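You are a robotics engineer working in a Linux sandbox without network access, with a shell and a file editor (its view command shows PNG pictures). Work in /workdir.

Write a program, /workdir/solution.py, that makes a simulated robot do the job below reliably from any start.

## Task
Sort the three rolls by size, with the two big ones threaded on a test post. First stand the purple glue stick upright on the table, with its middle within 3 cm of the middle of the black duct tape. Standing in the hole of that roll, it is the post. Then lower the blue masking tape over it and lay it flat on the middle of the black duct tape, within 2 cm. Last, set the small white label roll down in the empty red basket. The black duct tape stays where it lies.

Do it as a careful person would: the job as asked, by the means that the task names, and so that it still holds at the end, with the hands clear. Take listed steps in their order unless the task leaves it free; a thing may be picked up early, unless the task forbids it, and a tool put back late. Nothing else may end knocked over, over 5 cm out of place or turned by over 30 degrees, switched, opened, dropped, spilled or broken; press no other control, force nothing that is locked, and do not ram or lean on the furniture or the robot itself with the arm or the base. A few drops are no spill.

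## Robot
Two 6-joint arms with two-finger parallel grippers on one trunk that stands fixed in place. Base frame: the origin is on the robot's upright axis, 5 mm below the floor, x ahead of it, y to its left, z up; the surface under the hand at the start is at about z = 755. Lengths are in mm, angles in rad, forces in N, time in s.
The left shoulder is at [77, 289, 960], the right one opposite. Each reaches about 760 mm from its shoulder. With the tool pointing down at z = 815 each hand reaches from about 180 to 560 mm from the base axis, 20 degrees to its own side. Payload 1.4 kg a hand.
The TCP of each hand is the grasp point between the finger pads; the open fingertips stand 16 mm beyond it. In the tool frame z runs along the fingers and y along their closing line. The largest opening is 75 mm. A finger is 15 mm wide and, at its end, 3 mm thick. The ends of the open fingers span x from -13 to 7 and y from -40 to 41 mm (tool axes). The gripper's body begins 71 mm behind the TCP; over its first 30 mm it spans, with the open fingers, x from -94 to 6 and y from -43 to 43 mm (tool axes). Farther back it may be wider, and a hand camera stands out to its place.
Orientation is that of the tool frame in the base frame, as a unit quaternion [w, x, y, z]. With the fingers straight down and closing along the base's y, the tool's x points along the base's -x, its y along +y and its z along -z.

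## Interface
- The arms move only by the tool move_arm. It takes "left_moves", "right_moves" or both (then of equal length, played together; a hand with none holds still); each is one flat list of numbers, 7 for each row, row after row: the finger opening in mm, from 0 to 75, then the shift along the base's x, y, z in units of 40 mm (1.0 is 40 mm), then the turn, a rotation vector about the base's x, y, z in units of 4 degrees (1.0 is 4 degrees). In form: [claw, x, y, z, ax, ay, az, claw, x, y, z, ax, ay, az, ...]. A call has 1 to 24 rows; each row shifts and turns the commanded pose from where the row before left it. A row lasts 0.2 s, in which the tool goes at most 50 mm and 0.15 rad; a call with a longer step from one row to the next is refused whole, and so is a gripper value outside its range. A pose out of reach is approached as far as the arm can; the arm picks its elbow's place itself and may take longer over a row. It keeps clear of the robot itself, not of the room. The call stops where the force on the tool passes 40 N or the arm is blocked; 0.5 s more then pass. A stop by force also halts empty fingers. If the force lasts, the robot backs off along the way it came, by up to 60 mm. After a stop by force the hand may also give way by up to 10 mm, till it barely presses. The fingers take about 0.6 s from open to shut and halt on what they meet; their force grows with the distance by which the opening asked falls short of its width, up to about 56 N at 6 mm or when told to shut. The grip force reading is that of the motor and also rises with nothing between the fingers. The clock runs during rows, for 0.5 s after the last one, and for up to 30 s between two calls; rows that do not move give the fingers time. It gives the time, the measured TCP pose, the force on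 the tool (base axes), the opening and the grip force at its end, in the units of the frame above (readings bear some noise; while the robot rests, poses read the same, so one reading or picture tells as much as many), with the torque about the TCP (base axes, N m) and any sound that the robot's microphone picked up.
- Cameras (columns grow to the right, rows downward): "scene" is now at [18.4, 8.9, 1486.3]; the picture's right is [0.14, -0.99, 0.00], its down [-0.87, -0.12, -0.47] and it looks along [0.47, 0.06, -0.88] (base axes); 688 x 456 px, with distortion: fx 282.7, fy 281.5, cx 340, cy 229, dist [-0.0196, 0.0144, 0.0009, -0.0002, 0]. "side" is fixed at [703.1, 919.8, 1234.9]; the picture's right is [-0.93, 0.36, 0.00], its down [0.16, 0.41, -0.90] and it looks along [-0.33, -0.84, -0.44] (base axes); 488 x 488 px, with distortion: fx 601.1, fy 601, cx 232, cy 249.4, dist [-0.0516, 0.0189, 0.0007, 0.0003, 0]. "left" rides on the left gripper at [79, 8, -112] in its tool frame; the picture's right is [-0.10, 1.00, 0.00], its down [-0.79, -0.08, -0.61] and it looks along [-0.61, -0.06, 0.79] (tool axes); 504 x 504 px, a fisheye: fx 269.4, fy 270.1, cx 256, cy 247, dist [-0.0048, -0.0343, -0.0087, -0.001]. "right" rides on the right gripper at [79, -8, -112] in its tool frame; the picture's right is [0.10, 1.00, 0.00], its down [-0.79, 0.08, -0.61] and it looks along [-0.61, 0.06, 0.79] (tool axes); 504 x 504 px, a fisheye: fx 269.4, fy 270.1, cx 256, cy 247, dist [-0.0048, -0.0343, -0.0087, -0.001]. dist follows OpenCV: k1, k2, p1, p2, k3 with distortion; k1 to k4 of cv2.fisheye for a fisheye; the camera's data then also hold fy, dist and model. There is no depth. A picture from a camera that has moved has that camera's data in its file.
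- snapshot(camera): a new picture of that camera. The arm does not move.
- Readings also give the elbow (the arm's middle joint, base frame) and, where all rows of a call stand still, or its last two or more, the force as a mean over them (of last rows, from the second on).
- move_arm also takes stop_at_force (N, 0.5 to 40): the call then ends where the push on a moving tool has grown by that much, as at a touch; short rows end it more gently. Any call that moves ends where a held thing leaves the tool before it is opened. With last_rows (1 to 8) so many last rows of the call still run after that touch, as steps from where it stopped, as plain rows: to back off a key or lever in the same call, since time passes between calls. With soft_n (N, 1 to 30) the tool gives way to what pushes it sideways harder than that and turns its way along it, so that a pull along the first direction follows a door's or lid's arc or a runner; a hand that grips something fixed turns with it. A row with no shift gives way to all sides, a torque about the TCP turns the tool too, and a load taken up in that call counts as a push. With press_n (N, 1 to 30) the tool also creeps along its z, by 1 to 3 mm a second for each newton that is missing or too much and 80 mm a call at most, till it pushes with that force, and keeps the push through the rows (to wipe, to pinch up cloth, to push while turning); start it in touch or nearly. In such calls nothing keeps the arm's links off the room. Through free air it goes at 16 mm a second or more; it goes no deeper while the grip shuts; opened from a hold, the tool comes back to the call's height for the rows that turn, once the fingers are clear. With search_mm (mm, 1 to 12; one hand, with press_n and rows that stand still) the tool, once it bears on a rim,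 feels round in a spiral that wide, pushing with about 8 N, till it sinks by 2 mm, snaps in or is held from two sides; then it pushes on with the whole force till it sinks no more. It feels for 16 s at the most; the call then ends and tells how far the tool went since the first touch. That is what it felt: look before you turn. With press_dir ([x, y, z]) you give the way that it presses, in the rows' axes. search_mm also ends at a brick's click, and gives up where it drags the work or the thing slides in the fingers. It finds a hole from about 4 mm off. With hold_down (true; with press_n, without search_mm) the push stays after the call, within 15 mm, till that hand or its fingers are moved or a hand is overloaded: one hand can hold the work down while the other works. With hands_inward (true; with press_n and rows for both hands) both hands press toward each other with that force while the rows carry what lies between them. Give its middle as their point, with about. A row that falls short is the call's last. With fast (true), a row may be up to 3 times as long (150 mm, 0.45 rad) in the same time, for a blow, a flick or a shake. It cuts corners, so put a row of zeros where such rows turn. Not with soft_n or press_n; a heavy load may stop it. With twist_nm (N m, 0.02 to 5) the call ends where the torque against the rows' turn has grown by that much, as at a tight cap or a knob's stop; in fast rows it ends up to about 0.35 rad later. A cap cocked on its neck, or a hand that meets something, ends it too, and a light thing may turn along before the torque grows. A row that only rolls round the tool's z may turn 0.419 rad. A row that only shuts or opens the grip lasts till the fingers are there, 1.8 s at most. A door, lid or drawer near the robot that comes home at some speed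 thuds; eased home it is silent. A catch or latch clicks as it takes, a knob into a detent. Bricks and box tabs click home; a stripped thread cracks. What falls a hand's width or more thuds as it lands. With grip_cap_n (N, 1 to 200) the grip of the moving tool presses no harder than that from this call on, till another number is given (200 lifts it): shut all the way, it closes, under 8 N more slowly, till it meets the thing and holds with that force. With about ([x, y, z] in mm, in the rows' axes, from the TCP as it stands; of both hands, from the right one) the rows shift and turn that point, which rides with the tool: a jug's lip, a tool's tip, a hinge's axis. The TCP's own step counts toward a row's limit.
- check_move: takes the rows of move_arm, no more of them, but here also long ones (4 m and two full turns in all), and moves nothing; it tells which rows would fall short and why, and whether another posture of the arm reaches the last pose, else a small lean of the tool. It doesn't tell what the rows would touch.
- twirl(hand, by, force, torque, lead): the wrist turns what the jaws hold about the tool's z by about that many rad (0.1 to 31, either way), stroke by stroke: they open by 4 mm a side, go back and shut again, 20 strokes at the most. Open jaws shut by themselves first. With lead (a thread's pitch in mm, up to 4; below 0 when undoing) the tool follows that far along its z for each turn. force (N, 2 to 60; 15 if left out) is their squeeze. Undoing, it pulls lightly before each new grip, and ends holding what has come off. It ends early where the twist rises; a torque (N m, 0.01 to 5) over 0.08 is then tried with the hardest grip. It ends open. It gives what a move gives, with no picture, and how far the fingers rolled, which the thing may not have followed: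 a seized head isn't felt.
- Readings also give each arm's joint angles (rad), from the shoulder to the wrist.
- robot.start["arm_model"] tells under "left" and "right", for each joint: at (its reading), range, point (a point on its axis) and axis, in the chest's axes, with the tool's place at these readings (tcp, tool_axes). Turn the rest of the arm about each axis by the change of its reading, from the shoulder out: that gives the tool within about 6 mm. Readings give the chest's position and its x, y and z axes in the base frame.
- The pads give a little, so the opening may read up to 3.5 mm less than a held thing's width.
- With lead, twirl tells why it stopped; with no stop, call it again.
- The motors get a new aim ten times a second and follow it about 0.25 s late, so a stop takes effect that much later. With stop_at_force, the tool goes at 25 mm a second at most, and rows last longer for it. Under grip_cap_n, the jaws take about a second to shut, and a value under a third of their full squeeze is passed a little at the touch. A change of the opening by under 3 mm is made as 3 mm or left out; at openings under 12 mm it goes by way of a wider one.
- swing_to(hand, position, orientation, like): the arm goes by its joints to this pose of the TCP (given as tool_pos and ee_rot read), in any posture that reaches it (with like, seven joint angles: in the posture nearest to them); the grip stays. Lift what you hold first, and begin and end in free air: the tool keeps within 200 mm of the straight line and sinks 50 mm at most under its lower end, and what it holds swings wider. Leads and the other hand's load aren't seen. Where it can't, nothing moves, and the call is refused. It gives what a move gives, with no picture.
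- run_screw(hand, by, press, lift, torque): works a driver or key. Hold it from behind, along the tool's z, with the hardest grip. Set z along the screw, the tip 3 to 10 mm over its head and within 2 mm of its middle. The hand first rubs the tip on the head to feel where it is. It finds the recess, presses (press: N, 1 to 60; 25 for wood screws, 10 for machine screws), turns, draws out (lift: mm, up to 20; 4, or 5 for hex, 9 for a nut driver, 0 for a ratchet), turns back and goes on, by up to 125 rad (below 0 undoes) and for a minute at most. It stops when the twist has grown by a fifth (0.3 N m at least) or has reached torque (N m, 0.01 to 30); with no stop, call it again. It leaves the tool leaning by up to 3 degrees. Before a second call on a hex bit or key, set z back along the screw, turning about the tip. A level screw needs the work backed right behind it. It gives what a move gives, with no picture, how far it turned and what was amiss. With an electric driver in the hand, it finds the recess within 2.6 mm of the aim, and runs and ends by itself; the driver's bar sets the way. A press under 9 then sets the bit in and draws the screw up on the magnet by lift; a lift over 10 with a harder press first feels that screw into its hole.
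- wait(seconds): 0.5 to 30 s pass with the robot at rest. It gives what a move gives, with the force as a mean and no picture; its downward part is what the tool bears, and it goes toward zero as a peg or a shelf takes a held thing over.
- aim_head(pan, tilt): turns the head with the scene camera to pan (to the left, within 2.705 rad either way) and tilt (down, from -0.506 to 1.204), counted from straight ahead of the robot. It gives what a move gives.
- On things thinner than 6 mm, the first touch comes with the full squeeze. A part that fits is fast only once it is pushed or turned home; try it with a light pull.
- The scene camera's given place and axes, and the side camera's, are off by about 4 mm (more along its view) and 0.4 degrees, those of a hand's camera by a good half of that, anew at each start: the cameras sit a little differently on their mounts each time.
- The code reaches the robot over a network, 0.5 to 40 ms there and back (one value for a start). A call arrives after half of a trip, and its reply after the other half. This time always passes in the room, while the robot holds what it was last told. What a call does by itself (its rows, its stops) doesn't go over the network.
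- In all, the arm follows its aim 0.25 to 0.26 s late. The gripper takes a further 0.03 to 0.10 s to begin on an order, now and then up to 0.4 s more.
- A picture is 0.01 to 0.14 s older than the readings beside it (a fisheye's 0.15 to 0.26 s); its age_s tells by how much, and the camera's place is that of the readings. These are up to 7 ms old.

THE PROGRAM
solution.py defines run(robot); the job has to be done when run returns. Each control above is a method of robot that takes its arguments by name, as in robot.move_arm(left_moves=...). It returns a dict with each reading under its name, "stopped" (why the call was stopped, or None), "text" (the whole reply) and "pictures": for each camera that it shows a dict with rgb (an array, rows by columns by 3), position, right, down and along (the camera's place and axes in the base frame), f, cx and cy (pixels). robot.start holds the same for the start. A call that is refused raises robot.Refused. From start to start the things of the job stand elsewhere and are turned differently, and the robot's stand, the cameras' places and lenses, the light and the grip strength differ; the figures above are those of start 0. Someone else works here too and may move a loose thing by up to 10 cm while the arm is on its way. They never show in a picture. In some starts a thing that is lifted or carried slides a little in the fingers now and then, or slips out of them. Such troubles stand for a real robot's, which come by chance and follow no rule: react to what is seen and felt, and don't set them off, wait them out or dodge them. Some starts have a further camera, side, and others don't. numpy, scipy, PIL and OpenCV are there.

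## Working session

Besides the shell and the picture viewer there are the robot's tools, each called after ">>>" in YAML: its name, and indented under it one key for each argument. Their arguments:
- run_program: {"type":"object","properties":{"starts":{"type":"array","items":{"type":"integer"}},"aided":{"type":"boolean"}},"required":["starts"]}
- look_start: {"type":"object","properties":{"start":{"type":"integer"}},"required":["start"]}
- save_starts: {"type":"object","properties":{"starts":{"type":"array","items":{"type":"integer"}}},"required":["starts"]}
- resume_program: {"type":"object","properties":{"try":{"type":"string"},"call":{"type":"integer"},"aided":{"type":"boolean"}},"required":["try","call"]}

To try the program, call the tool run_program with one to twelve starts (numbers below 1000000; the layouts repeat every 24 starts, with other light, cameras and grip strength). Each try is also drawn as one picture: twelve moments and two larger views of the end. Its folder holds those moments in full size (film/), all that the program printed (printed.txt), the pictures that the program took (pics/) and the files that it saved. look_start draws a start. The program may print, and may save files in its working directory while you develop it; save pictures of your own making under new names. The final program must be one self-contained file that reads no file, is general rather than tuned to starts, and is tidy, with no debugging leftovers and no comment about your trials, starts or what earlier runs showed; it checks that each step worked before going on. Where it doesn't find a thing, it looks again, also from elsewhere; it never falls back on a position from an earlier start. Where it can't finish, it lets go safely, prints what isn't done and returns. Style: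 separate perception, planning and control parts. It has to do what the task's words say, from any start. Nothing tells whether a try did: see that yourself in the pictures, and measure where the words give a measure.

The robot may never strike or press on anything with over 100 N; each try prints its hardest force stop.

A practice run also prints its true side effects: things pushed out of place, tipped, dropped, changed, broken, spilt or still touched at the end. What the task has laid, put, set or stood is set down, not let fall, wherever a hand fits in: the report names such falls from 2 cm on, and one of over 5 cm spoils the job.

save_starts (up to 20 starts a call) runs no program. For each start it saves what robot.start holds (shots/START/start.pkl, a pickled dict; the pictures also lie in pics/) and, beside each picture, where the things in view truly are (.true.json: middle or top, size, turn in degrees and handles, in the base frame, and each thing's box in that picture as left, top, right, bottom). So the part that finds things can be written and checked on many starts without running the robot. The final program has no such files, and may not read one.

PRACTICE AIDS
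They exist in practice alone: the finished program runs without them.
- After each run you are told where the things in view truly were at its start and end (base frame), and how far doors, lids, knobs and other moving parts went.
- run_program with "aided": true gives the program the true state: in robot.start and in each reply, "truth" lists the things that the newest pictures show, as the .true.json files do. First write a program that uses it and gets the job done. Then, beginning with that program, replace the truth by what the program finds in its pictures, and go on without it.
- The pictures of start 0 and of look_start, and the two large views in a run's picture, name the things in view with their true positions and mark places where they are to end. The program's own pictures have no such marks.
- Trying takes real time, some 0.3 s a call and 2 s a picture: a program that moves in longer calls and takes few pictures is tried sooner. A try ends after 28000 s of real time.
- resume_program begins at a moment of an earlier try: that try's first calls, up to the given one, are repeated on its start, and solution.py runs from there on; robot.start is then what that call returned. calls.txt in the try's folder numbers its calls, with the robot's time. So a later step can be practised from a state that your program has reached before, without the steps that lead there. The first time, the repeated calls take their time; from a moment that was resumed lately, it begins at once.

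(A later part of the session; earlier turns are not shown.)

```bash
cd /workdir/dev && cat src/20_world.py
```

```text
def at_rest(body):
    """The body with the slight tilt of its fit taken out, and a roll's axis pointing up."""
    position, R = body.pose.p, body.pose.R
    if body.shape is BASKET:
        return Body(BASKET, Pose(position, turn_onto(R[:, 2], UP) @ R))
    axis = -R[:, 2] if body.shape.reversible and R[2, 2] < 0 else R[:, 2]
    if angle_between(axis, UP) < 13 * DEG:
        axis = UP
    return Body(body.shape, Pose.along(position, axis))


def is_upright(body):
    return at_rest(body).pose.tilt < 1e-3


def refit(picture, guess, others, reach=15.0):
    """Fit a thing that rests somewhere near the guess."""
    if guess.pose.tilt > 1e-3:
        doubts = (20, 20, 10 if picture.close else 5), 15 * DEG
    elif picture.close:
        doubts = (20, 20, 10), (3 * DEG, 3 * DEG, 5 * DEG)
    else:
        doubts = (40, 40, 2), (0.5 * DEG, 0.5 * DEG, 20 * DEG)
    return fit_outline(picture, guess, *doubts, reach, others)


def best_refits(picture, guesses, others, reach):
    """Fit from each guess, then go on from the two that did best."""
    fits = sorted((refit(picture, guess, others, reach) for guess in guesses), key=lambda fit: -fit.merit)
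    return [refit(picture, at_rest(fit.body), others, reach) for fit in fits[:2] for reach in (6, 15)]


def search_near(picture, expected, others):
    """Batches of fits, begun ever farther from where a thing is expected."""
    yield [refit(picture, expected, others, reach) for reach in (6, 18)]
    across = turn_onto(UP, unit(picture.eye.p - expected.pose.p) if picture.close else UP)
    for distance in 16, 32, 48:
        nudges = distance * heading(around(distance // 3)) @ across.T
        yield best_refits(picture, [Body(expected.shape, expected.pose.shifted(n)) for n in nudges], others, 12)


def search(picture, shape, table, others):
    """Batches of fits of a shape anywhere in the picture, the likelier postures first."""
    channel, radius, offset = shape.patch
    patches = picture.find_patches(channel, radius, table + shape.height / 2, 3)
    for tilt, foot in shape.postures:
        guesses = []
        orientations = shape.orientations(tilt)
        nudges = [0 * UP, *(0.7 * radius * heading(around(5)))] if len(orientations) == 1 else [0 * UP]
        for patch, nudge, R in product(patches, nudges, orientations):
            ray, axis = patch + nudge - picture.eye.p, R[:, 2]
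            drop = table + foot + shape.depth(axis) + offset * axis[2] - picture.eye.p[2]
            if drop < -20 and ray[2] < -0.4 * length(ray):
                guesses.append(Body(shape, Pose(picture.eye.p + ray * drop / ray[2] - offset * axis, R)))
        yield best_refits(picture, guesses, others, max(12, radius / 2.5))


def is_sure(fit):
    return fit.quality > (0.72 if fit.body.shape is STICK else 0.8) and fit.share > 0.3


def is_borne(body, table, others):
    """Whether a body could rest so: square on the table, or against another one."""
    if abs(body.foot - table) < 35 and (is_upright(body) or abs(body.pose.axis[2]) < 0.25):
        return True
    if body.shape in (BASKET, DUCT):
        return False
    points = body.pose.to_base(body.shape.surface())
    return any(other.distance(points).min() < 12 for other in others)


def is_near(body, expected, distance):
    return (expected is not None and is_upright(body) == is_upright(expected)
            and length((body.pose.p - expected.pose.p) * (1, 1, 0.6)) < distance)


def credit(fit, expected):
    """Above zero for a fit that is to be believed. Surprises take better evidence, most so for colourless rolls."""
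    upright, colourless = is_upright(fit.body), fit.body.shape in (DUCT, LABEL)
    if is_near(fit.body, expected, 38):
        needed = 0.45 + 3 * max(0.2 - fit.share, 0)
    else:
        needed = (0.65 if colourless else 0.5) + max(0.5 - fit.share, 0) * (2 if colourless else 1)
    return fit.quality - needed - (0 if upright else 0.1)


def is_conclusive(picture, fit, expected):
    """Whether a fit makes it needless to search on."""
    if fit.body.shape in (STICK, LABEL) and is_near(fit.body, expected, 7 if picture.close else 20):
        return is_upright(fit.body) and fit.quality > 0.6 or is_sure(fit)
    return is_sure(fit) and (fit.share > 0.8 or is_near(fit.body, expected, 38))


def locate(picture, shape, expected, table, others, anywhere):
    """The best fit of a thing near where it is expected or, if so told, anywhere; None if none is credible."""
    fits = []
    for batch in chain(search_near(picture, expected, others) if expected else [],
                       search(picture, shape, table, others) if anywhere else []):
        fits += [fit for fit in batch if credit(fit, expected) > 0 and is_borne(fit.body, table, others)]
        fits.sort(key=lambda fit: -credit(fit, expected) - 0.25 * fit.share)
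        if fits and is_conclusive(picture, fits[0], expected):
            break
    return fits[0] if fits else None


def share_in_view(picture, body, others):
    points = body.pose.to_base(body.shape.outline(body.pose.to_local(picture.eye.p), 8).points)
    return np.mean(picture.shows(points) & unhidden(points, picture.eye.p, others))


def covers(upper, lower):
    """Whether a ring lies so close over another that the edges of the lower one can't be trusted."""
    return upper.shape is MASKING and upper.pose.offset_from(lower.pose)[0] < 35 and abs(upper.foot - lower.top) < 25


def fit_held(picture, load, tool, others):
    """Fit a held thing, which may have slid or swung between the fingers; None if it doesn't show."""
    held = load.carried(tool)
    if share_in_view(picture, held, others) < 0.6:
        return None
    fits = []
    for swing, slide in product((0, 20, -20, 45, -45), (0, 15)):
        pose = held.pose.turned(turn(swing * DEG * tool.R[:, 1]), tool.p).shifted(-slide * UP)
        doubts = (6, 1, 6), np.array([1, 6, 1]) * DEG
        fits.append(fit_outline(picture, Body(load.shape, pose), *doubts, 8, others, tool.R))
        if is_sure(fits[-1]):
            break
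    unchanged = fit_outline(picture, held, 0.3, 0.3 * DEG, 1, others)

    def evidence(fit):
        surprise = 0.08 * (fit is not unchanged) + 0.2 * angle_between(fit.body.pose.axis, held.pose.axis)
        return (fit.matched - 0.3 * fit.shown) / max(fit.whole, unchanged.whole) - surprise

    best = max([unchanged, *fits], key=evidence)
    return best if best.quality > 0.45 and best.share > 0.4 else None


def measure_lean(fits):
    """The twist that would stand the upright things in the fits straight, and its doubt."""
    total, weight = np.zeros(3), 1e-6
    for fit in fits:
        if is_upright(fit.body) and is_sure(fit) and fit.body.shape is not BASKET:
            floor = (2.5 if fit.body.shape is STICK else 0.4) * DEG
            trust = 1 / (2 * (fit.spread[3, 3] + fit.spread[4, 4]) + floor ** 2)
            total, weight = total + trust * np.cross(fit.body.pose.axis, UP), weight + trust
    return total / weight, weight ** -0.5


class World:
    """Where the table and the things are, as the camera that looked last sees them."""

    def __init__(self):
        self.table = 755.0      # its rough height, until a hand's camera measures it
        self.things = {}
        self.homes = {}         # where each thing was first seen
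        self.camera = None

    def knows(self, *shapes):
        return all(shape in self.things for shape in shapes)

    def without(self, shape):
        return [body for body in self.things.values() if body.shape is not shape]

    def expected(self, shape, picture):
        """Where to look for a thing first. The head can't tell heights, so for it things stand on their ground."""
        body = self.things.get(shape)
        if body and is_upright(body) and not picture.close:
            for rise in (self.table + foot - body.foot for tilt, foot in shape.postures if tilt == 0):
                if abs(rise) < 24:
                    return Body(shape, body.pose.shifted(rise * UP))
        return body

    def find(self, picture, wanted, sought, held):
        """Fits of the things that the picture shows, and the shapes that are gone from their places.

        Wanted things are looked for near their places, sought ones anywhere, others if they are in plain view.
        """
        fits, gone = {}, set()
        for shape in sorted(THINGS, key=lambda shape: shape is DUCT):
            if shape is BASKET and picture.close or any(body.shape is shape for body in held):
                continue
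            expected = self.expected(shape, picture)
            others = [fit.body for fit in fits.values()] + list(held)
            others += [body for body in self.without(shape) if body.shape not in fits]
            if shape is DUCT and expected and any(covers(other, expected) for other in others):
                continue
            in_view = expected is not None and share_in_view(picture, expected, others) > 0.55
            if shape in wanted or in_view and picture.scale(expected.pose.p) > 0.7:
                fit = locate(picture, shape, expected, self.table, others, shape in sought)
                if fit:
                    fits[shape] = fit
                elif in_view:
                    gone.add(shape)
        return fits, gone

    def table_rise(self, fits):
        """By how much the fits of things that stand on the table put it higher than it was thought to be."""
        rises, weights = [0.0], [0.01]
        for fit in fits:
            rise = at_rest(fit.body).foot - self.table
            if abs(rise) < 30:
                rises.append(rise)
                weights.append(1 / (fit.spread[2, 2] + 0.5) ** 2)
        return np.average(rises, weights=weights)

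    def update(self, camera, fits, handled=None):
        """Take in new fits. Cameras disagree a little, so unseen things follow their nearest seen neighbour."""
        seen = {shape: at_rest(fit.body) for shape, fit in fits.items()}
        rise = 0.0 if camera == HEAD else self.table_rise(fits.values())
        anchors = [self.things[shape] for shape in seen
                   if shape is not BASKET and is_near(seen[shape], self.things.get(shape), 38)
                   and (camera != self.camera or shape is not handled)]
        for shape, body in self.things.items():
            shift = rise * UP
            anchors.sort(key=lambda anchor: length(anchor.pose.p - body.pose.p) - anchor.shape.radius)
            if anchors and body.distance(anchors[0].pose.p) < 140:
                shift = shift + (seen[anchors[0].shape].pose.p - anchors[0].pose.p) * (1, 1, 0)
            self.things[shape] = Body(shape, body.pose.shifted(shift))
        self.things.update(seen)
        self.homes = {shape: body.pose.p for shape, body in seen.items()} | self.homes
        self.table, self.camera = self.table + rise, camera
```

```bash
cd /workdir/dev && cat src/50_job.py
```

```text
# ======================================================================================
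# The job: its steps, their checks, and what to do after a setback
# ======================================================================================

def off_middle(world, shape):
    return world.things[shape].pose.offset_from(world.things[DUCT].pose)[0]


def post_stands(world):
    if not world.knows(STICK, DUCT):
        return False
    stick = world.things[STICK]
    leeway = 27 if tape_is_threaded(world) else 16      # the tape has yet to pass over it
    return is_upright(stick) and abs(stick.foot - world.table) < 20 and off_middle(world, STICK) < leeway


def tape_is_threaded(world):
    if not world.knows(MASKING, DUCT):
        return False
    tape = world.things[MASKING]
    return is_upright(tape) and abs(tape.foot - world.things[DUCT].top) < 15 and off_middle(world, MASKING) < 16


def tape_bars_the_post(world):
    return (world.knows(MASKING, DUCT) and world.things[MASKING].top > world.things[DUCT].top
            and off_middle(world, MASKING) < DUCT.bore + MASKING.radius)


def label_is_in_basket(world):
    if not world.knows(LABEL, BASKET):
        return False
    label, basket = world.things[LABEL], world.things[BASKET]
    return BASKET.beyond_floor(basket.pose.to_local(label.pose.p)) < -10 and label.foot < world.table + 30


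@dataclass(frozen=True)
class Step:
    words: str
    shape: object           # what is moved
    marks: tuple            # what its goal depends on
    goal: object            # world -> Goal
    holds: object = None    # world -> whether the thing is at its goal


STEPS = (
    Step("stand the glue stick in the duct tape", STICK, (DUCT,), post_goal, post_stands),
    Step("lay the masking tape over the post", MASKING, (DUCT, STICK), stack_goal, tape_is_threaded),
    Step("set the label roll in the basket", LABEL, (BASKET,), basket_goal, label_is_in_basket),
)


def set_aside(shape):
    return Step(f"set the {shape.name} on a free place", shape, (), lambda world: free_goal(world, shape))


class Job:
    ROUNDS = 20
    PATIENCE = 4        # how often the same setback is put up with

    def __init__(self, robot):
        self.robot = robot
        self.head = Head(robot)
        self.arms = [Arm(robot, side) for side in ("left", "right")]
        self.world = World()
        self.taken = set()          # things that a hand has held
        self.not_set_down = set()   # those of them that are held or have fallen
        self.setbacks = Counter()

    @property
    def holder(self):
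        return next((arm for arm in self.arms if arm.load), None)

    # ---- Looking ----

    def look(self, arm, wanted, sought=()):
        """Bring the world, an arm's lean and its load up to date with its camera; return what is seen and gone."""
        picture, tool = arm.take_picture()
        if arm.load:
            fit = fit_held(picture, arm.load, tool, self.world.without(arm.load.shape))
            arm.load = fit.body.carried(tool.inverse()) if fit else arm.load
        fits, gone = self.world.find(picture, wanted, sought, [arm.load.carried(tool)] if arm.load else [])
        twist = arm.kinematics.learn_lean(tool, *measure_lean(fits.values()))
        fits = {shape: replace(fit, body=Body(shape, fit.body.pose.turned(twist, tool.p)))
                for shape, fit in fits.items()}
        self.world.update(arm.side, fits, handled=wanted[0] if wanted else None)
        return set(fits), gone

    def glance(self, wanted):
        """Bring the wanted things up to date with the head's camera; return what is seen and gone."""
        held = [arm.load.carried(arm.pose) for arm in self.arms if arm.load]
        fits, gone = self.world.find(self.head.take_picture(self.arms), wanted, wanted, held)
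        self.world.update(HEAD, fits)
        for shape in gone:
            del self.world.things[shape]
        return set(fits), gone

    def survey(self):
        """Move the empty hands out of the way and look the table over, turning the head if a thing is missing."""
        for arm in self.arms:
            self.park(arm)
        for pan in 0.0, 0.4, -0.4, 0.0:
            self.head.aim(pan)
            self.glance(THINGS)
            if len(self.world.things) + bool(self.holder) == len(THINGS):
                return

    def seek(self, shape):
        """Find a thing from close by: where it should be, else near the other things, else all over the table."""
        bodies = sorted(self.world.things.values(), key=lambda body: body.shape is not shape)
        spread = [np.array([x, y, 0]) for y in (-420, -140, 140, 420) for x in (290, 520)]
        for point in [body.pose.p for body in bodies] + spread if shape is not BASKET else []:
            arm = min(self.arms, key=lambda arm: length((point - arm.kinematics.foot)[:2]))
            arm.claw = 75
            self.travel(arm, plan_view(arm.kinematics, self.world, point))
            if shape in self.look(arm, (shape,), sought=(shape,))[0]:
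                return
        self.world.things.pop(shape, None)
        raise Setback(f"the {shape.name} is not to be found")

    # ---- Moving ----

    def park(self, arm):
        if not arm.load and length(arm.pose.p - arm.rest.p) > 30:
            arm.rise(self.world.table + STICK.height + 35 - arm.pose.p[2])
            arm.follow(plan_way(arm.kinematics, self.world, arm.pose, arm.rest, arm.width, None), 34)

    def travel(self, arm, target):
        """Take an arm to a pose, clear of everything and with the other arm parked."""
        for other in self.arms:
            if other is not arm:
                self.park(other)
        way = plan_way(arm.kinematics, self.world, arm.pose, target, max(arm.width, arm.claw), arm.load)
        arm.follow(way, 22 if arm.load else 34)

    def line_up(self, arm, plan, guides, stages):
        """Come down over a planned pose in stages of (height, tolerance), looking and planning anew at each.

        plan(previous) gives the pose and its cost; the guides are the things that it depends on.
        """
        def replan(previous):
            pose, cost = plan(previous)
            if not np.isfinite(cost):
                raise Setback(f"there is no room or reach for the {arm.side} hand")
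            return pose

        target, stage, tries = replan(None), 0, 0
        for _ in range(14):
            height, tolerance = stages[stage]
            distance, angle = arm.pose.offset_from(target)
            if stage == 0 and (distance > 25 or angle > 12 * DEG):
                self.travel(arm, target.shifted(height * UP))
            arm.settle(target.shifted(height * UP), min(0.7 * tolerance, 6))
            seen, gone = self.look(arm, guides)
            if BASKET in guides:    # a hand's camera shows too little of it
                seen, gone = self.glance(guides)
            if guides and seen.isdisjoint(guides) and (stage == 0 or height > 0 and guides[0] in gone):
                arm.rise(stages[0][0] - height)
                raise Setback(f"the {guides[0].name} is not where it was")
            target = replan(target)
            distance, angle = arm.pose.offset_from(target)
            if distance < tolerance * (1 + 0.3 * tries) and angle < (2 + tolerance / 3 + tries) * DEG:
                stage, tries = stage + 1, 0
                if stage == len(stages):
                    return target
            elif stage > 0 and (distance > 14 or angle > 12 * DEG):
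                arm.rise(stages[0][0] - height)
                stage, tries = 0, 0
            else:
                tries += 1
        raise Setback(f"the {arm.side} hand could not be lined up")

    # ---- Handling ----

    def pick(self, arm, grasp, shape):
        """Take a thing, lift it a little and see how it sits in the hand."""
        world, planned_for = self.world, self.world.things[shape]

        def plan(previous):
            if not is_near(world.things[shape], planned_for, 55):
                raise Setback(f"the {shape.name} is not where it was")
            return plan_pick(arm.kinematics, world, shape, grasp, previous)

        arm.claw = grasp.opening
        clear = clear_height(world, plan(None)[0])
        self.line_up(arm, plan, (shape,), ((VIEW_RISE, 20), (clear, HANDLING[shape].precision), (0, 4)))
        body = world.things[shape]
        if shape.reversible and (arm.pose @ grasp.tool(shape).inverse()).axis @ body.pose.axis < 0:
            body = Body(shape, Pose.along(body.pose.p, -body.pose.axis))
        arm.grip(body)
        del world.things[shape]
        self.taken.add(shape)
        self.not_set_down.add(shape)
        arm.follow(plan_lift(world, arm.load, arm.pose, 60), 12)
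        self.look(arm, ())

    def place(self, arm, step):
        """Set the arm's load down at the step's goal."""
        def plan(previous):
            return plan_place(arm.kinematics, self.world, arm.load, step.goal(self.world), previous)

        goal = step.goal(self.world)
        target = self.line_up(arm, plan, step.marks, ((goal.rise, goal.play + 3.5), (12, goal.play)))
        if arm.touch_down(target) > 11:
            arm.rise(goal.rise)
            raise Setback(f"something is under the {step.shape.name}")
        self.let_go(arm, step.marks)

    def let_go(self, arm, marks=()):
        """Open the fingers, draw back and look at the result."""
        shape = arm.load.shape
        self.world.things[shape] = at_rest(arm.release())
        self.not_set_down.discard(shape)
        arm.rise(VIEW_RISE)
        self.look(arm, (shape, *marks))

    def fetch(self, step):
        """Take the step's thing, or what is in its way, unless a close look shows that there is no need."""
        world, shape = self.world, step.shape
        for needed in (*step.marks, shape):
            if not world.knows(needed) or needed is shape and shape in self.taken:
                self.seek(needed)
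        if self.undone()[:1] != [step]:
            return
        if shape is STICK and tape_bars_the_post(world):
            options = [set_aside(MASKING)]
        else:
            options = [step, set_aside(shape)]
        for option in options:
            choice = plan_transfer(self.arms, world, option.shape, option.goal(world))
            if choice:
                return self.pick(*choice, option.shape)
        if not step.holds(world):
            raise Setback(f"no hand can take the {options[0].shape.name}")
        print(f"The {shape.name} fell into its place, and no hand can get at it to set it down anew.")
        self.not_set_down.discard(shape)

    def deliver(self, arm, step):
        """Take the arm's load to the step's goal or, if that can't be done as it is held, to a free place."""
        world, shape = self.world, arm.load.shape
        if not (shape is step.shape and world.knows(*step.marks)
                and np.isfinite(plan_place(arm.kinematics, world, arm.load, step.goal(world))[1])):
            step = set_aside(shape)
        self.place(arm, step)

    # ---- The course of the job ----

    def undone(self):
        return [step for step in STEPS if step.shape in self.not_set_down or not step.holds(self.world)]

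    def attempt(self, action, *arguments):
        """Whether an action came to its end without a setback."""
        try:
            action(*arguments)
        except (Setback, self.robot.Refused) as setback:
            print(f"Setback: {setback}.")
            self.setbacks[str(setback)] += 1
            return False
        return True

    def carry_out(self, step):
        """Fetch and deliver; a thing that twice fails to be delivered is put down to be taken anew."""
        if not self.holder:
            self.attempt(self.fetch, step)
        for option in step, step, None:
            if self.holder and not self.attempt(self.deliver, self.holder,
                                                option or set_aside(self.holder.load.shape)):
                self.attempt(self.survey)

    def give_up(self):
        """Lower what is still held straight down, let it go and clear the hands."""
        arm = self.holder
        if arm:
            arm.touch_down(arm.pose.shifted((self.world.table - arm.load.carried(arm.pose).foot) * UP))
            self.let_go(arm)

    def run(self):
        self.attempt(self.survey)
        for _ in range(self.ROUNDS):
            if not self.undone() or max(self.setbacks.values(), default=0) > self.PATIENCE:
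                break
            self.carry_out(self.undone()[0])
            self.attempt(self.survey)
        if self.undone():
            self.attempt(self.give_up)
            self.attempt(self.survey)
        undone = "; ".join(step.words for step in self.undone())
        print(f"Not done: {undone}." if undone else "The job is done.")


def run(robot):
    Job(robot).run()
```

```bash
cd /workdir/dev && cat src/30_planning.py src/40_control.py src/90_dev.py
```

```text
# ======================================================================================
# Planning: grasps, places and the ways between them
# ======================================================================================

class Setback(Exception):
    """A step did not go as planned; the job looks again and goes on from what it finds."""


@dataclass(frozen=True)
class Grasp:
    """A way to hold a thing, with the fingers closing square to its axis."""
    pitch: float            # degrees by which the fingers slant against its axis
    level: float            # height of the pads over its foot
    opening: float          # of the fingers as they go down around it
    wall: int = 0           # +1 or -1 to hold a ring by the wall on one side, 0 to span the whole thing
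    cost: float = 0.0
    pad: tuple = (-3.0, 0.0, 4.0)

    def tool(self, shape):
        """The tool's pose in the thing's frame."""
        R = turn(-self.pitch * DEG * LEFT) @ FINGERS_DOWN
        point = self.wall * (shape.radius + shape.bore) / 2 * LEFT + (self.level - shape.height / 2) * UP
        return Pose(point - R @ self.pad, R)


@dataclass(frozen=True)
class Handling:
    """How the fingers deal with a thing."""
    width: float            # of what lies between them
    release: float          # opening to let it go
    squeeze: float          # N
    precision: float        # how well they must be lined up before they go down around it
    grasps: tuple


FINGERTIP = (0.0, 0.0, 10.0)
HANDLING = {
    STICK: Handling(24, 48, 25, 3.0, (
        *(Grasp(pitch, 70, 60, cost=abs(pitch - 15) / 60) for pitch in (0, 10, 20, 30, 40)),
        *(Grasp(pitch, level, opening, cost=1 + abs(level - 68) / 40 + (46 - opening) / 20, pad=FINGERTIP)
          for pitch, level in (*product((-65, -50, -38, -20, 20, 38, 50, 65), (68, 85)),
                               *product((-110, -90, 90, 110), (14, 48, 85))) for opening in (46, 35)))),
    MASKING: Handling(19, 31, 56, 3.5, tuple(
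        Grasp(pitch, 18.5, opening, wall, cost=abs(pitch - 15) / 40 + (46 - opening) / 20)
        for pitch in (-15, 0, 10, 20, 30, 40) for opening in (46, 33) for wall in (1, -1))),
    LABEL: Handling(68, 75, 35, 1.6, (
        *(Grasp(pitch, level, 75, cost=abs(pitch - 15) / 100 + (level - 34) / 25)
          for pitch in (0, 10, 20, 28, 36, 44) for level in (34, 44)),
        *(Grasp(pitch, 30, 75, cost=1) for pitch in (-75, -60, -45, -35, 55, 65, 75, 90)))),
}
SPINS = Pose(np.zeros((24, 3)), turn(around(24)[:, None] * UP))
VIEW_RISE = 75.0        # the hand first looks at a thing from this far above its grasp


@dataclass(frozen=True, eq=False)
class Goal:
    """Where a thing may be put."""
    spots: np.ndarray       # places for its lowest point
    costs: np.ndarray
    rise: float             # it comes straight down on them from this high
    play: float             # how far it may miss them
    exact: bool = True      # it has to stand, with its place in the camera's view; else it may even lie


def room(world, ignored, points, plenty=40.0):
    """For each obstacle but the table, its least distance from each row of points, counted up to plenty."""
    posts = [Body(ARM_FOOT, Pose(np.array([60, y, 930.0]))) for y in (300, -300)]
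    bodies = world.without(ignored) + posts
    gaps = np.full((len(bodies) + 1, *points.shape[:2]), plenty, np.float32)
    for gap, body in zip(gaps, bodies):
        near = points[..., 2] < body.top + plenty
        for k in 0, 1:
            near &= np.abs(points[..., k] - body.pose.p[k]) < body.shape.size + plenty
        gap[near] = body.distance(points[near])
    near = points[..., 0] < PLATE[1, 0] + plenty
    gaps[-1][near] = box_distance(*np.maximum(PLATE[0] - points[near], points[near] - PLATE[1]).T)
    return gaps.min(-1)


def arm_room(kinematics, world, ignored, ways, points):
    """For each obstacle but the table, how near the forearm or points of the tool come to it on each way."""
    rows, radius = (len(ways), -1, 3), kinematics.FOREARM_RADIUS
    return np.minimum(room(world, ignored, ways.to_base(points).reshape(rows)),
                      room(world, ignored, kinematics.forearm(ways).reshape(rows), plenty=2 * radius) - radius)


def crowding(gaps):
    """The cost of coming this near to things."""
    return (3 * np.maximum(1 - gaps / 32, 0) ** 2).sum(0)


def stance_costs(kinematics, world, shape, tools, opening, rise):
    """The cost of each tool pose and of the way straight up from it; infinite where it can't be taken."""
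    ways = tools[:, None].shifted(line(0 * UP, rise * UP, 22))
    slack = kinematics.slack(ways).min(1)
    strain = np.maximum(1 - slack / (16 * DEG), 0)
    costs = np.where(slack > 1.5 * DEG, 1.5 * strain ** 2 + 3 * strain ** 8, np.inf)
    costs += 0.2 * (kinematics.joints(tools)[:, 4:] ** 2) @ (2, 0.3)
    hand = Hand(opening).surface()
    heights = tools.to_base(hand)[..., 2] - world.table
    costs[heights.min(1) < -3] = np.inf
    fine = np.flatnonzero(np.isfinite(costs))
    if len(fine):
        gaps = np.vstack([arm_room(kinematics, world, shape, ways[fine], hand[hand[:, 2] <= 0]),
                          heights[fine][:, hand[:, 2] < -30].min(1)])
        costs[fine] += np.where(gaps.min(0) > 2, crowding(gaps), np.inf)
    return costs


def cheapest(tools, costs, previous):
    """The tool pose that costs least, with its cost; it keeps to a previous choice unless another is much better."""
    if previous is not None:
        distance, angle = tools.offset_from(previous)
        change = distance / 4 + angle / (5 * DEG)
        costs = costs + np.minimum(3 * (change - change.min()), 2)
    return tools[costs.argmin()], costs.min()


def plan_pick(kinematics, world, shape, grasp, previous=None):
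    pose = world.things[shape].pose
    ends = [pose] + [Pose.along(pose.p, -pose.axis)] * bool(shape.reversible and pose.tilt > 60 * DEG)
    tools = Pose.chain([end @ SPINS @ grasp.tool(shape) for end in ends])
    costs = stance_costs(kinematics, world, shape, tools, grasp.opening, VIEW_RISE)
    slant = np.abs(tools.R[:, 2, 1])
    costs[(slant > 0.6) | (tools.axis[:, 2] > -0.5)] = np.inf
    return cheapest(tools, costs + 5 * slant, previous)


def clear_height(world, tool):
    """How far over a grasp the fingertips are clear of the things between and beside them."""
    tops = [body.top for body in world.without(BASKET) if body.distance(tool.p) < 45]
    return min(max(tops) + 27 - tool.p[2], VIEW_RISE)


def plan_place(kinematics, world, load, goal, previous=None):
    """The best tool pose at which to let a load go, with its cost."""
    shape, hanging = load.shape, FINGERS_DOWN @ load.pose.axis

    def stances(axis, twist, middle):
        R = SPINS.R @ twist @ FINGERS_DOWN
        tools = Pose.chain([Pose(spot + shape.depth(axis) * UP - R @ middle, R) for spot in goal.spots])
        costs = stance_costs(kinematics, world, shape, tools, HANDLING[shape].release, goal.rise)
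        return tools, costs + np.repeat(goal.costs, len(SPINS))

    tools, costs = stances(UP, turn_onto(hanging, UP), load.pose.p)
    if goal.exact and hanging[0] < -np.sin(43 * DEG):
        costs += np.inf     # the gripper would hide the place from its camera
    if not goal.exact and abs(hanging[2]) < 0.7:
        # It may be laid down, best where a hand can then take it at a slant to stand it up.
        axis = unit(hanging * (1, 1, 0))
        lying, lying_costs = stances(axis, turn_onto(hanging, axis), load.pose.p)
        retaking_costs = stances(axis, turn(25 * DEG * np.cross(UP, axis)), FINGERTIP)[1]
        tools, costs = Pose.chain([tools, lying]), np.r_[costs, 4 + lying_costs + np.minimum(retaking_costs, 5)]
    return cheapest(tools, costs, previous)


def plan_transfer(arms, world, shape, goal):
    """The arm and the grasp that suit both where a thing is and its goal; None if there are none."""
    picks = [(grasp.cost + plan_pick(arm.kinematics, world, shape, grasp)[1], arm, grasp)
             for arm, grasp in product(arms, HANDLING[shape].grasps)]
    best, least = None, np.inf
    for cost, arm, grasp in sorted(picks, key=lambda pick: pick[0]):
        if cost < least:
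            cost += plan_place(arm.kinematics, world, Body(shape, grasp.tool(shape).inverse()), goal)[1]
            if cost < least:
                best, least = (arm, grasp), cost
    return best


def plan_lift(world, load, tool, rise):
    """The way up with a thing just taken; it is first drawn out from under anything that overhangs it."""
    points = load.pose.to_base(load.shape.surface())
    draws = [0 * UP, *(reach * out for reach in (25, 50, 80) for out in heading(around(8)))]
    ways = [tool.shifted(np.vstack([np.linspace(0 * UP, draw + 8 * UP, 6),
                                    np.linspace(draw + 8 * UP, draw + 120 * UP, 12)])) for draw in draws]
    gaps = room(world, load.shape, np.stack([way.to_base(points).reshape(-1, 3) for way in ways]))
    costs = np.maximum(10 - gaps, 0).sum(0) + np.linalg.norm(draws, axis=1) / 12
    way = ways[costs.argmin()]
    return way[way.p[:, 2] < tool.p[2] + rise + 5]


def plan_way(kinematics, world, start, end, opening, load):
    """The way between two poses: straight up, round by the joints clear of everything, and straight down."""
    points = Hand(opening).surface()
    if load:
        points = np.vstack([points, load.pose.to_base(load.shape.surface())])
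    least_slack = min(kinematics.slack(start), kinematics.slack(end), DEG) - 1e-3
    best, least = None, np.inf
    for up, down, arch in sorted(product((0, 30, 60, 95, 135), (0, 30, 70), (0, 40, 90, 150)), key=sum):
        detour = (up + down + 1.2 * arch) / 600
        if detour > least:
            continue
        first, last = start.shifted(up * UP), end.shifted(down * UP)
        if min(kinematics.slack(first), kinematics.slack(last)) < least_slack:
            continue
        share = np.linspace(0, 1, len(first.line_to(last, 12)) + arch // 6)[:, None]
        joints = (1 - share) * kinematics.joints(first) + share * kinematics.joints(last)
        joints[:, 1:2] -= np.sin(np.pi * share) * arch / 420
        sweep = kinematics.tool(joints)
        gaps = np.vstack([arm_room(kinematics, world, None, sweep[None], points),
                          [sweep.to_base(points)[..., 2].min() - world.table]])
        way = Pose.chain([start.line_to(first, 12), sweep, last.line_to(end, 12)])
        scrape = -arm_room(kinematics, world, None, way[None], points).min()
        cost = detour + crowding(gaps)[0] + max(scrape, 0)
        if cost < least:
            best, least = way, cost
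    return best


def plan_view(kinematics, world, point):
    """A pose from which a hand's camera looks down on a point, or toward it if it is too far."""
    swing = kinematics.swing(point)
    reach = np.clip(length((point - kinematics.foot)[:2]), 240, 480)
    pitch = np.interp(reach, (240, 480), (0, 25)) * DEG
    return Pose(kinematics.foot + swing @ (reach, 0, world.table + 170), swing @ turn(-pitch * LEFT) @ FINGERS_DOWN)


def post_goal(world):
    """For the stick: on the table in the middle of the duct tape."""
    middle = world.things[DUCT].pose.p
    return Goal(np.array([middle - DUCT.height / 2 * UP]), np.zeros(1), rise=DUCT.height + 28, play=3.5)


def stack_goal(world):
    """For the masking tape: on the duct tape, or a little aside to leave the inner finger room at the post."""
    duct, post = world.things[DUCT].pose.p, world.things[STICK].pose.p
    aside = (post - duct) * (0.4, 0.4, 0) + np.vstack([0 * UP, 5 * heading(around(8))])
    costs = (np.linalg.norm(aside, axis=1) / 14) ** 2
    return Goal(duct + DUCT.height / 2 * UP + aside, costs, rise=STICK.height - DUCT.height + 28, play=3.5)


def basket_goal(world):
    """For the label roll: on the basket's floor, away from its walls."""
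    reach = BASKET.core + BASKET.foot - LABEL.radius - 16
    spots = np.array([(x * reach[0], y * reach[1], BASKET.floor - BASKET.height / 2)
                      for x in (-1, -0.85, -0.45, 0, 0.45, 0.85, 1) for y in (-1, -0.8, 0, 0.8, 1)])
    costs = crowding(-BASKET.beyond_floor(spots)[None] - LABEL.radius)
    return Goal(world.things[BASKET].pose.to_base(spots), costs, rise=BASKET.height + 32, play=7, exact=False)


def free_goal(world, shape):
    """For a thing that is in the way or has to be taken anew: a free place among those where the things stood."""
    ground = [(1 - share) * a + share * b for a, b in combinations(world.homes.values(), 2) for share in (0.33, 0.67)]
    spots = np.array([*ground, *world.homes.values()]) * (1, 1, 0) + world.table * UP
    column = line(15 * UP, 105 * UP, 30)
    gaps = room(world, shape, spots[:, None] + column, plenty=150) - shape.size
    return Goal(spots, np.where(gaps.min(0) > 3, crowding(gaps / 2), np.inf), rise=60, play=8, exact=False)


# ======================================================================================
# Control: move one arm, work its fingers, take pictures with its camera
# ======================================================================================

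class Arm:
    ROW_SHIFT, ROW_TURN, ROWS_PER_CALL = 40.0, 4 * DEG, 24      # the units and the limit of move_arm

    def __init__(self, robot, side):
        self.robot, self.side, self.reply = robot, side, robot.start
        self.kinematics = Kinematics(np.add(robot.start["arm_model"][side]["point"][0],
                                            robot.start["chest position"]))
        self.claw = min(self.width, 75.0)
        self.load = None        # the held thing, in the tool frame
        outward = np.sign(self.kinematics.foot[1])
        self.rest = Pose(np.array([250, 450 * outward, 990]), turn(20 * DEG * outward * UP) @ FINGERS_DOWN)
        self.stated_mount, self.mount = self.calibrate(Picture(robot.start["pictures"][side]))

    def calibrate(self, picture):
        """The camera's pose in the tool frame, as stated and as the sight of the fingers shows it."""
        picture.eye = self.pose.inverse() @ picture.eye
        fingers = fit_outline(picture, Body(Hand(self.width), Pose(np.zeros(3))), 2.5, 0.15 * DEG, reach=7)
        return picture.eye, fingers.body.pose.inverse() @ picture.eye if fingers.quality > 0.5 else picture.eye

    @property
    def width(self):
        return self.reply[self.side + "_grip_width"]

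    @property
    def force(self):
        return np.array(self.reply[self.side + "_force"], float)

    @property
    def pose(self):
        R = Rotation.from_quat(np.roll(self.reply[self.side + "_ee_rot"], -1)).as_matrix()
        return self.kinematics.leaned(Pose(np.array(self.reply[self.side + "_tool_pos"], float), R))

    def parts(self):
        """Points on each convex part of the whole arm."""
        joints = (self.kinematics.foot + Kinematics.SHOULDER_HEIGHT * UP, self.reply[self.side + "_elbow"],
                  self.pose.to_base(Kinematics.WRIST - Kinematics.WRIST_LINK * UP))
        ball = 50 * unit(box_points((-1, -1, -1), (1, 1, 1), 1.5))
        links = [np.vstack([ball + start, ball + end]) for start, end in zip(joints, joints[1:])]
        return links + [self.pose.to_base(part) for part in Hand(self.width).parts()]

    def take_picture(self):
        """A picture from the hand's camera, and the tool's pose at that moment."""
        picture = Picture(self.robot.snapshot(camera=self.side)["pictures"][self.side], close=True)
        tool = self.kinematics.leaned(picture.eye @ self.stated_mount.inverse())
        picture.eye = tool @ self.mount
        picture.block_plate()
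        for part in Hand(self.width).parts()[:-2]:
            picture.block(tool.to_base(part))
        return picture, tool

    def send(self, steps, **options):
        """Play rows, given as a shift and a rotation vector each."""
        rows = [[self.claw, *(step[:3] / self.ROW_SHIFT), *(step[3:] / self.ROW_TURN)] for step in steps]
        for first in range(0, len(rows), self.ROWS_PER_CALL):
            moves = np.ravel(rows[first:first + self.ROWS_PER_CALL]).tolist()
            self.reply = self.robot.move_arm(**{self.side + "_moves": moves}, **options)
            if self.load and self.width < 0.4 * HANDLING[self.load.shape].width:
                lost, self.load = self.load, None
                raise Setback(f"the {lost.shape.name} slipped out of the fingers")
            if self.reply["stopped"]:
                raise Setback(f"the {self.side} arm was stopped: {self.reply['stopped']}")

    def follow(self, way, pace):
        """Make the motion of a way, at about pace mm a row, starting and ending gently."""
        steps = np.hstack([np.diff(way.p, axis=0), turn_vector(way.R[1:] @ np.swapaxes(way.R[:-1], 1, 2))])
        sizes = np.maximum(np.linalg.norm(steps[:, :3], axis=1), 280 * np.linalg.norm(steps[:, 3:], axis=1))
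        progress, made = np.cumsum([0, *sizes + 1e-6]), np.cumsum([np.zeros(6), *steps], axis=0)
        speeds = np.ones(int(progress[-1] / pace) + 1)
        if len(speeds) > 1:
            speeds = np.r_[0.4, speeds, 0.4]
        marks = np.cumsum([0, *speeds]) / speeds.sum() * progress[-1]
        self.send(np.diff([np.interp(marks, progress, column) for column in made.T]).T)

    def move(self, target, pace=14):
        self.follow(self.pose.line_to(target, 50), pace)

    def rise(self, height):
        if height > 3:
            self.move(self.pose.shifted(height * UP), pace=12)

    def settle(self, target, tolerance):
        """Go straight to a pose, then make up for what friction leaves short."""
        self.move(target)
        lag = 0.0
        for _ in range(5):
            before = self.pose.p
            miss = target.p - before
            miss[2] -= np.clip(miss[2], 0, 3)       # turning back up would only stir the joints' friction
            if length(miss * (1, 1, 0.5)) < tolerance:
                return
            self.move(Pose(before + 0.7 * miss, target.R))
            lag = max(0.0, lag - 0.7 * miss[2] - (before[2] - self.pose.p[2]))
            if lag > 15 and self.pose.p[2] - target.p[2] > 6 and self.force[2] > 6:
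                self.rise(30)
                raise Setback(f"something is under the {self.side} hand")

    def touch_down(self, target):
        """Lower the load in small steps until the hand lags behind them; return how high over the target that is."""
        step, lag = 2.5, 0.0
        height = self.pose.p[2] - target.p[2]
        while height > -12 and lag < np.clip(2 + height, 2.5, 16):
            miss = (target.p - self.pose.p) * (1, 1, 0)
            self.move(self.pose.shifted(unit(miss) * np.clip(0.6 * length(miss) - 1, 0, 1.5) - step * UP))
            before, height = height, self.pose.p[2] - target.p[2]
            lag = max(0.0, lag + 0.8 * step - (before - height))
        return height

    def set_fingers(self, opening, **options):
        self.claw = opening
        self.send(np.zeros((3, 6)), **options)

    def grip(self, body):
        handling, opening = HANDLING[body.shape], self.claw
        self.set_fingers(0, grip_cap_n=handling.squeeze)
        if abs(self.width - handling.width) > 7:
            self.set_fingers(opening)
            raise Setback(f"the fingers did not close on the {body.shape.name} as they should")
        self.load = body.carried(self.pose.inverse())

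    def release(self):
        """Open the fingers; return where the load is left."""
        body, self.load = self.load.carried(self.pose), None
        self.set_fingers(HANDLING[body.shape].release)
        return body


class Head:
    TILT = 1.0

    def __init__(self, robot):
        self.robot, self.pan = robot, None

    def aim(self, pan):
        if pan != self.pan:
            self.robot.aim_head(pan=pan, tilt=self.TILT)
            self.pan = pan

    def take_picture(self, arms):
        picture = Picture(self.robot.snapshot(camera=HEAD)["pictures"][HEAD])
        picture.block_plate()
        for part in chain(*(arm.parts() for arm in arms)):
            picture.block(part)
        return picture




# ---------------- development logging (not part of the final program) ----------------
import pickle, time, traceback, sys
np.set_printoptions(precision=1, suppress=True, linewidth=220)
_LOG = []; _LAST = {}; _TRACE = []; _MOVES = []
import builtins
def print(*a):
    text = ' '.join(str(x) for x in a); _TRACE.append(text)
    if text.startswith(('CRASH', 'Not done', 'The ')): builtins.print(text[-90:])
_NAMES = {'glue stick': STICK, 'masking tape': MASKING, 'duct tape': DUCT, 'spare label roll': LABEL, 'spare basket': BASKET}
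def _b(b): return (b.shape.name, b.pose.p, b.pose.R)
def _v(v): return '[' + ' '.join('%.1f' % x for x in v) + ']'
class _Robot:
    def __init__(s, r): s.r = r; s.start = r.start; s.Refused = r.Refused; s.n = 0
    def __getattr__(s, name):
        def call(**k):
            out = getattr(s.r, name)(**k); s.n += 1; _LAST['n'] = s.n
            if name == 'snapshot': _LAST['pic'] = out['pictures'][k['camera']]; _LAST['truth'] = out.get('truth'); _LAST['cam'] = k['camera']
            if name == 'move_arm': _MOVES.append((s.n, k, {a: b for a, b in out.items() if a not in ('pictures', 'text', 'truth')}))
            for key in out:
                if 'reach' in key or 'sound' in key: print('      !!', s.n, key, str(out[key])[:200])
            return out
        return call
_find = World.find
def _wfind(self, picture, wanted, sought, held):
    t = time.process_time(); before = [_b(b) for b in self.things.values()]
    fits, gone = _find(self, picture, wanted, sought, held)
    _LOG.append(dict(n=_LAST['n'], cam=_LAST['cam'], pic=_LAST['pic'], truth=_LAST['truth'], eye=(picture.eye.p, picture.eye.R), sight=cv2.imencode('.png', picture.sight.clip(0, 60000).astype(np.uint16))[1], table=self.table, before=before,
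                     wanted=[s.name for s in wanted], sought=[s.name for s in sought], held=[_b(b) for b in held], fits=[(*_b(f.body), f.quality, f.share) for f in fits.values()], heldin=_LAST.pop('heldin', None)))
    T = {_NAMES[t['name']]: t for t in _LAST['truth'] or [] if t['name'] in _NAMES and 'centre' in t}
    print('  look %d call %d %s table %.1f %.1fs' % (len(_LOG) - 1, _LAST['n'], _LAST['cam'], self.table, time.process_time() - t), 'GONE ' + str([s.name for s in gone]) if gone else '', 'UNSEEN ' + str([s.name for s in wanted if s not in fits]) if any(s not in fits for s in wanted) else '')
    for s, b, f in [(s, f.body, f) for s, f in fits.items()] + [(b.shape, b, _LAST.get('hf')) for b in held]:
        print('      %-6s' % s.name[:6], _v(b.pose.p), 'ax', _v(b.pose.axis[:2] / DEG), 'q%.2f s%.2f' % (f.quality, f.share) if f else 'NOFIT', '' if s in fits else 'held', ('true', T[s]['centre'], T[s]['tilt']) if s in T else '')
    return fits, gone
World.find = _wfind
_fh = fit_held
def fit_held(picture, load, tool, others):
    _LAST['heldin'] = (_b(load), tool.p, tool.R)
    f = _LAST['hf'] = _fh(picture, load, tool, others)
    if f: b = f.body.carried(tool.inverse()); print('   in hand', _v(b.pose.p), _v(b.pose.axis / DEG), 'change %.1f mm %.1f deg' % (length(b.pose.p - load.pose.p), angle_between(b.pose.axis, load.pose.axis) / DEG))
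    return f
_follow = Arm.follow
def _wfollow(self, way, pace):
    try: _follow(self, way, pace)
    finally: print('    %s %-10s call %d to' % (self.side[0], sys._getframe(2).f_code.co_name, _LAST['n']), _v(way[-1].p), 'by', _v(way[-1].p - way[0].p), 'err', _v(self.pose.p - way[-1].p), _v(turn_vector(self.pose.R @ way[-1].R.T) / DEG), 'F', self.reply[self.side + '_force'], 'w', self.width, 'lean', _v(self.kinematics.lean[:2] / DEG))
Arm.follow = _wfollow
def _tell(cls, name, text):
    old = getattr(cls, name)
    def new(self, *a, **k):
        print(name.upper(), text(self, *a)); return old(self, *a, **k)
    setattr(cls, name, new)
_tell(Job, 'pick', lambda s, arm, g, shape: '%s %s p%d l%d o%d' % (arm.side, shape.name.split()[0], g.pitch, g.level, g.opening))
_tell(Job, 'seek', lambda s, shape: shape.name)
_tell(Job, 'place', lambda s, arm, step: (arm.side, step.words, arm.width, arm.reply[arm.side + '_grasp_force']))
_tell(Arm, 'release', lambda s: s.side); _tell(Arm, 'grip', lambda s, b: s.side)
def run(robot):
    try:
        _MOVES.append((0, {}, {a: b for a, b in robot.start.items() if a not in ('pictures', 'text', 'truth')}))
        job = Job(_Robot(robot))
        for a in job.arms: print('mount', a.side, _v(a.mount.p - a.stated_mount.p))
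        globals().get('_before', lambda j: None)(job)
        job.run()
    except Exception: print('CRASH', traceback.format_exc())
    finally:
        print('calls', _LAST.get('n'), 'looks', len(_LOG), 'cpu %.0f' % time.process_time()); pickle.dump(_LOG, open('log.pkl', 'wb')); pickle.dump(_MOVES, open('moves.pkl', 'wb')); open('trace.txt', 'w').write('\n'.join(_TRACE) + '\n')
```

```bash
cd /workdir/dev && cat t9.py logs.py tr.sh sumr.py build.sh drop.sh drop.tpl; ./build.sh; python t9.py 13.9:45:bask
```

```text
from logs import *
for a in sys.argv[1:]:
    r,i,n=a.split(':'); e=load(r)[int(i)]; p=picture(e); w=world(e); sh=[s for s in THINGS if s.name.startswith(n)][0]; ex=w.expected(sh,p); O=w.without(sh)+[body(t) for t in e['held']]
    print(a,'expected',ex and ex.pose.p,'share %.2f'%share_in_view(p,ex,O) if ex else '','true',true_bodies(e['truth'] or []).get(sh) and true_bodies(e['truth'])[sh].pose.p)
    for b in chain(search_near(p,ex,O) if ex else [],search(p,sh,w.table,O)):
        print('   ',*['%s t%.0f q%.2f s%.2f c%.2f b%d |'%(f.body.pose.p.round(),f.body.pose.tilt/DEG,f.quality,f.share,credit(f,ex),is_borne(f.body,w.table,O)) for f in sorted(b,key=lambda f:-f.merit)[:2]])
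from viz import *
import glob,sys
SH={s.name:s for s in THINGS}
def body(t): return Body(SH[t[0]],Pose(t[1],t[2]))
def rundir(n):
    n=str(n).split('.'); return sorted(glob.glob('/workdir/runs/%03d_%s'%(int(n[0]),'start'+n[1] if len(n)>1 else '*')))[0]
def load(n): return pickle.load(open(rundir(n)+'/log.pkl','rb'))
def picture(e):
    p=Picture(e['pic'],close=e['cam']!='scene'); p.eye=Pose(*e['eye'])
    p.sight=cv2.imdecode(e['sight'],-1).astype(float) if 'sight' in e else np.where(np.unpackbits(e['blocked'])[:p.sight.size].reshape(p.sight.shape),150,1e5)
    return p
def world(e):
    w=World(); w.table=e['table']; w.things={SH[t[0]]:body(t) for t in e['before']}; return w
def crop(p,bodies,centre,mm,out=400,text=''):
    k=max(1,int(np.ceil(out/(mm*p.scale(centre))))); im=draw(p,bodies,k); u=((p.project(centre)+.5)*k).astype(int)
    h=int(mm*p.scale(centre)*k/2); im=cv2.copyMakeBorder(im,h,h,h,h,0); u=u.clip(0,[im.shape[1]-2*h,im.shape[0]-2*h])
    im=cv2.resize(im[u[1]:u[1]+2*h,u[0]:u[0]+2*h],(out,out),interpolation=cv2.INTER_AREA); cv2.putText(im,text,(4,14),0,.45,(255,255,0),1); return im
if __name__=='__main__':
    # logs.py run:look[:thing[:mm]] ...
    ims=[]; C={}
    for a in sys.argv[1:]:
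        a=a.split(':'); L=C.setdefault(a[0],None) or load(a[0]); C[a[0]]=L; e=L[int(a[1])]; p=picture(e); B=[body(t) for t in e['fits']+e['held']]
        if len(a)>2:
            c=[t[1] for t in e['fits']+e['held']+e['before'] if t[0].startswith(a[2])][0]
            ims.append(crop(p,B,c,float(a[3]) if len(a)>3 else 170,text=':'.join(a)))
        else: ims.append(draw(p,B,1,text=':'.join(a)))
    sheet(ims,4 if len(ims)>3 and max(i.shape[1] for i in ims)<450 else min(3,len(ims)),'a.png')
#!/bin/bash
# tr.sh run start firstlook lastlook
awk -v a=$3 -v b=$4 '/^  look /{n=$2} n>=a && n<=b' /workdir/runs/$(printf %03d $1)_start$2/trace.txt | sed -e "s/('true', /T/; s/\.0,/,/g; s/\.0\]/]/g; s/ lean .*//; s/  */ /g; s/, wall.*pad=([^)]*))//" | cut -c1-170
import sys,glob,re,itertools,pickle,numpy as np
def final(d):
    T={}
    for e in pickle.load(open(d+'/log.pkl','rb')):
        T.update({t['name']:t for t in e['truth'] or [] if 'centre' in t})
    return T
for a in sys.argv[1:]:
    lo,hi=(a.split('-')*2)[:2] if '-' not in a else a.split('-')
    for n in range(int(lo),int(hi)+1):
        for d in sorted(glob.glob('/workdir/runs/%03d_*'%n),key=lambda d:(len(d),d)):
            out=[]; k='0'
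            for l in open(d+'/trace.txt'):
                w=l.split()
                if l.startswith('  look'): k=w[1]
                if l.startswith('PICK'): out.append('| %s@%s:%s,%s'%(w[2][:4],k,w[1][0],''.join(w[3:])))
                elif l.startswith('PLACE') and 'free' in l: out.append('aside')
                elif l.startswith('GRIP'): out.append('G')
                elif l.startswith('RELEASE'): out.append('R')
                elif l.startswith(('DROP','SEEK')): out.append(l.strip()[:9]+'@'+k)
                elif l.startswith('Setback'): out.append('<'+l.strip()[9:70].replace('the ','')+'@'+k+'>')
                elif l.startswith(('CRASH','Not done','The ','calls')): out.append('<'+l.strip()[:70]+'>')
                elif 'GONE' in l: out.append('gone:'+','.join(x[:4] for x in re.findall(r"'(.*?)'",re.search(r"GONE \[.*?\]",l)[0]))+'@'+k+w[4][0])
                elif '!!' in l: out.append(l.strip()[:30])
                elif 'NOFIT' in l and 'scene' not in last: out.append('NOFIT')
                elif 'in hand' in l:
                    m=re.search(r'change ([\d.]+) mm ([\d.]+)',l)
                    if float(m[1])>7 or float(m[2])>6: out.append('slid(%s,%s)'%(m[1],m[2]))
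                if l.startswith('  look'): last=l
            print(d.split('/')[-1].replace('_start','.').lstrip('0'),*[k+('x%d'%n if n>1 else '') for k,n in ((k,len(list(g))) for k,g in itertools.groupby(out))])
#!/bin/bash
# concatenate the parts; "dev" also appends the logging tail
cd /workdir/dev; cat src/[0-8]*.py > sol.py
if [ "$1" = dev ]; then cat sol.py src/90_dev.py $2 > ../solution.py; elif [ "$1" = final ]; then cp sol.py ../solution.py; fi
python3 lint.py
#!/bin/bash
cd /workdir/dev; sed "s/WHAT/$1/; s/LOW/${2:-0}/" drop.tpl > drop.py; ./build.sh dev drop.py
_send = Arm.send; _DROPS = [WHAT]
def _dsend(self, steps, **options):
    if self.load and self.load.shape in _DROPS and len(steps) > 5 and sys._getframe(3).f_code.co_name == 'travel':
        _DROPS.remove(self.load.shape); rng = np.random.default_rng(int(abs(self.pose.p.sum()) * 1000) % 99991)
        k = int(rng.uniform(LOW, 1) * min(len(steps), 22)); w = min(75, self.width + 14); print('DROP', k, len(steps))
        rows = [[w if i >= k else 0, *(s[:3] / 40), *(s[3:] / (4 * DEG))] for i, s in enumerate(steps[:k + 2])]
        self.reply = self.robot.move_arm(**{self.side + '_moves': np.ravel(rows).tolist()})
        self.reply = self.robot.move_arm(**{self.side + '_moves': [w, 0, 0, .4, 0, 0, 0] * 2})
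        steps = np.zeros((4, 6))
    _send(self, steps, **options)
Arm.send = _dsend
13.9:45:bask expected [554.4 169.4 834.8] share 1.00 true None
    [546. 170. 835.] t0 q0.41 s1.00 c-0.04 b1 | [546. 170. 835.] t0 q0.41 s1.00 c-0.04 b1 |
    [552. 149. 835.] t0 q0.42 s1.00 c-0.03 b1 | [552. 149. 835.] t0 q0.42 s1.00 c-0.03 b1 |
    [552. 149. 835.] t0 q0.42 s1.00 c-0.03 b1 | [552. 149. 835.] t0 q0.42 s1.00 c-0.03 b1 |
    [552. 149. 835.] t0 q0.42 s1.00 c-0.03 b1 | [546. 170. 835.] t0 q0.41 s1.00 c-0.04 b1 |
    [552. 149. 835.] t0 q0.42 s1.00 c-0.03 b1 | [552. 149. 835.] t0 q0.42 s1.00 c-0.03 b1 |
```

```bash
cd /workdir/dev && grep -E "^  look|basket " ../runs/013_start9/trace.txt | grep -B1 "basket " | cut -c1-150 | grep -v "^--" | head -60; python logs.py 13.9:0 13.9:43 13.9:45
```

```text
  look 0 call 4 scene table 755.0 1.0s  
      basket [562.7 163.3 810.0] ax [0.3 0.1] q0.83 s1.00  
  look 5 call 21 scene table 747.3 0.6s  
      basket [567.2 162.6 804.4] ax [-0.4 -0.1] q0.81 s1.00  
  look 6 call 22 scene table 747.3 0.1s  
      basket [567.3 162.6 804.5] ax [-0.4 -0.1] q0.81 s1.00  
  look 15 call 55 scene table 747.6 0.1s  
      basket [567.1 162.4 804.6] ax [-0.4 -0.1] q0.82 s1.00  
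  look 26 call 89 scene table 746.2 0.1s  
      basket [567.9 163.3 803.2] ax [-0.6 -0.1] q0.87 s1.00  
  look 34 call 117 scene table 749.4 0.1s  UNSEEN ['duct tape']
      basket [566.5 162.0 805.6] ax [-0.3 -0.1] q0.82 s1.00  
  look 41 call 135 scene table 768.4 0.6s  
      basket [554.6 164.3 823.1] ax [0.1 0.0] q0.57 s0.73  ('true', [563.0, 162.0, 808.0], 0)
  look 43 call 139 scene table 768.4 0.7s  
      basket [553.2 168.6 823.2] ax [0.0 0.0] q0.64 s0.64  ('true', [563.0, 162.0, 808.0], 0)
  look 48 call 157 scene table 779.8 1.0s  UNSEEN ['basket', 'duct tape']
Setback: the basket is not to be found.
  look 52 call 164 scene table 779.8 1.1s  UNSEEN ['basket', 'duct tape']
Setback: the basket is not to be found.
  look 56 call 171 scene table 779.8 1.0s  UNSEEN ['basket', 'duct tape']
Setback: the basket is not to be found.
  look 60 call 178 scene table 779.8 0.9s  UNSEEN ['basket', 'duct tape']
Setback: the basket is not to be found.
  look 64 call 185 scene table 779.8 1.0s  UNSEEN ['basket', 'duct tape']
Setback: the basket is not to be found.
```

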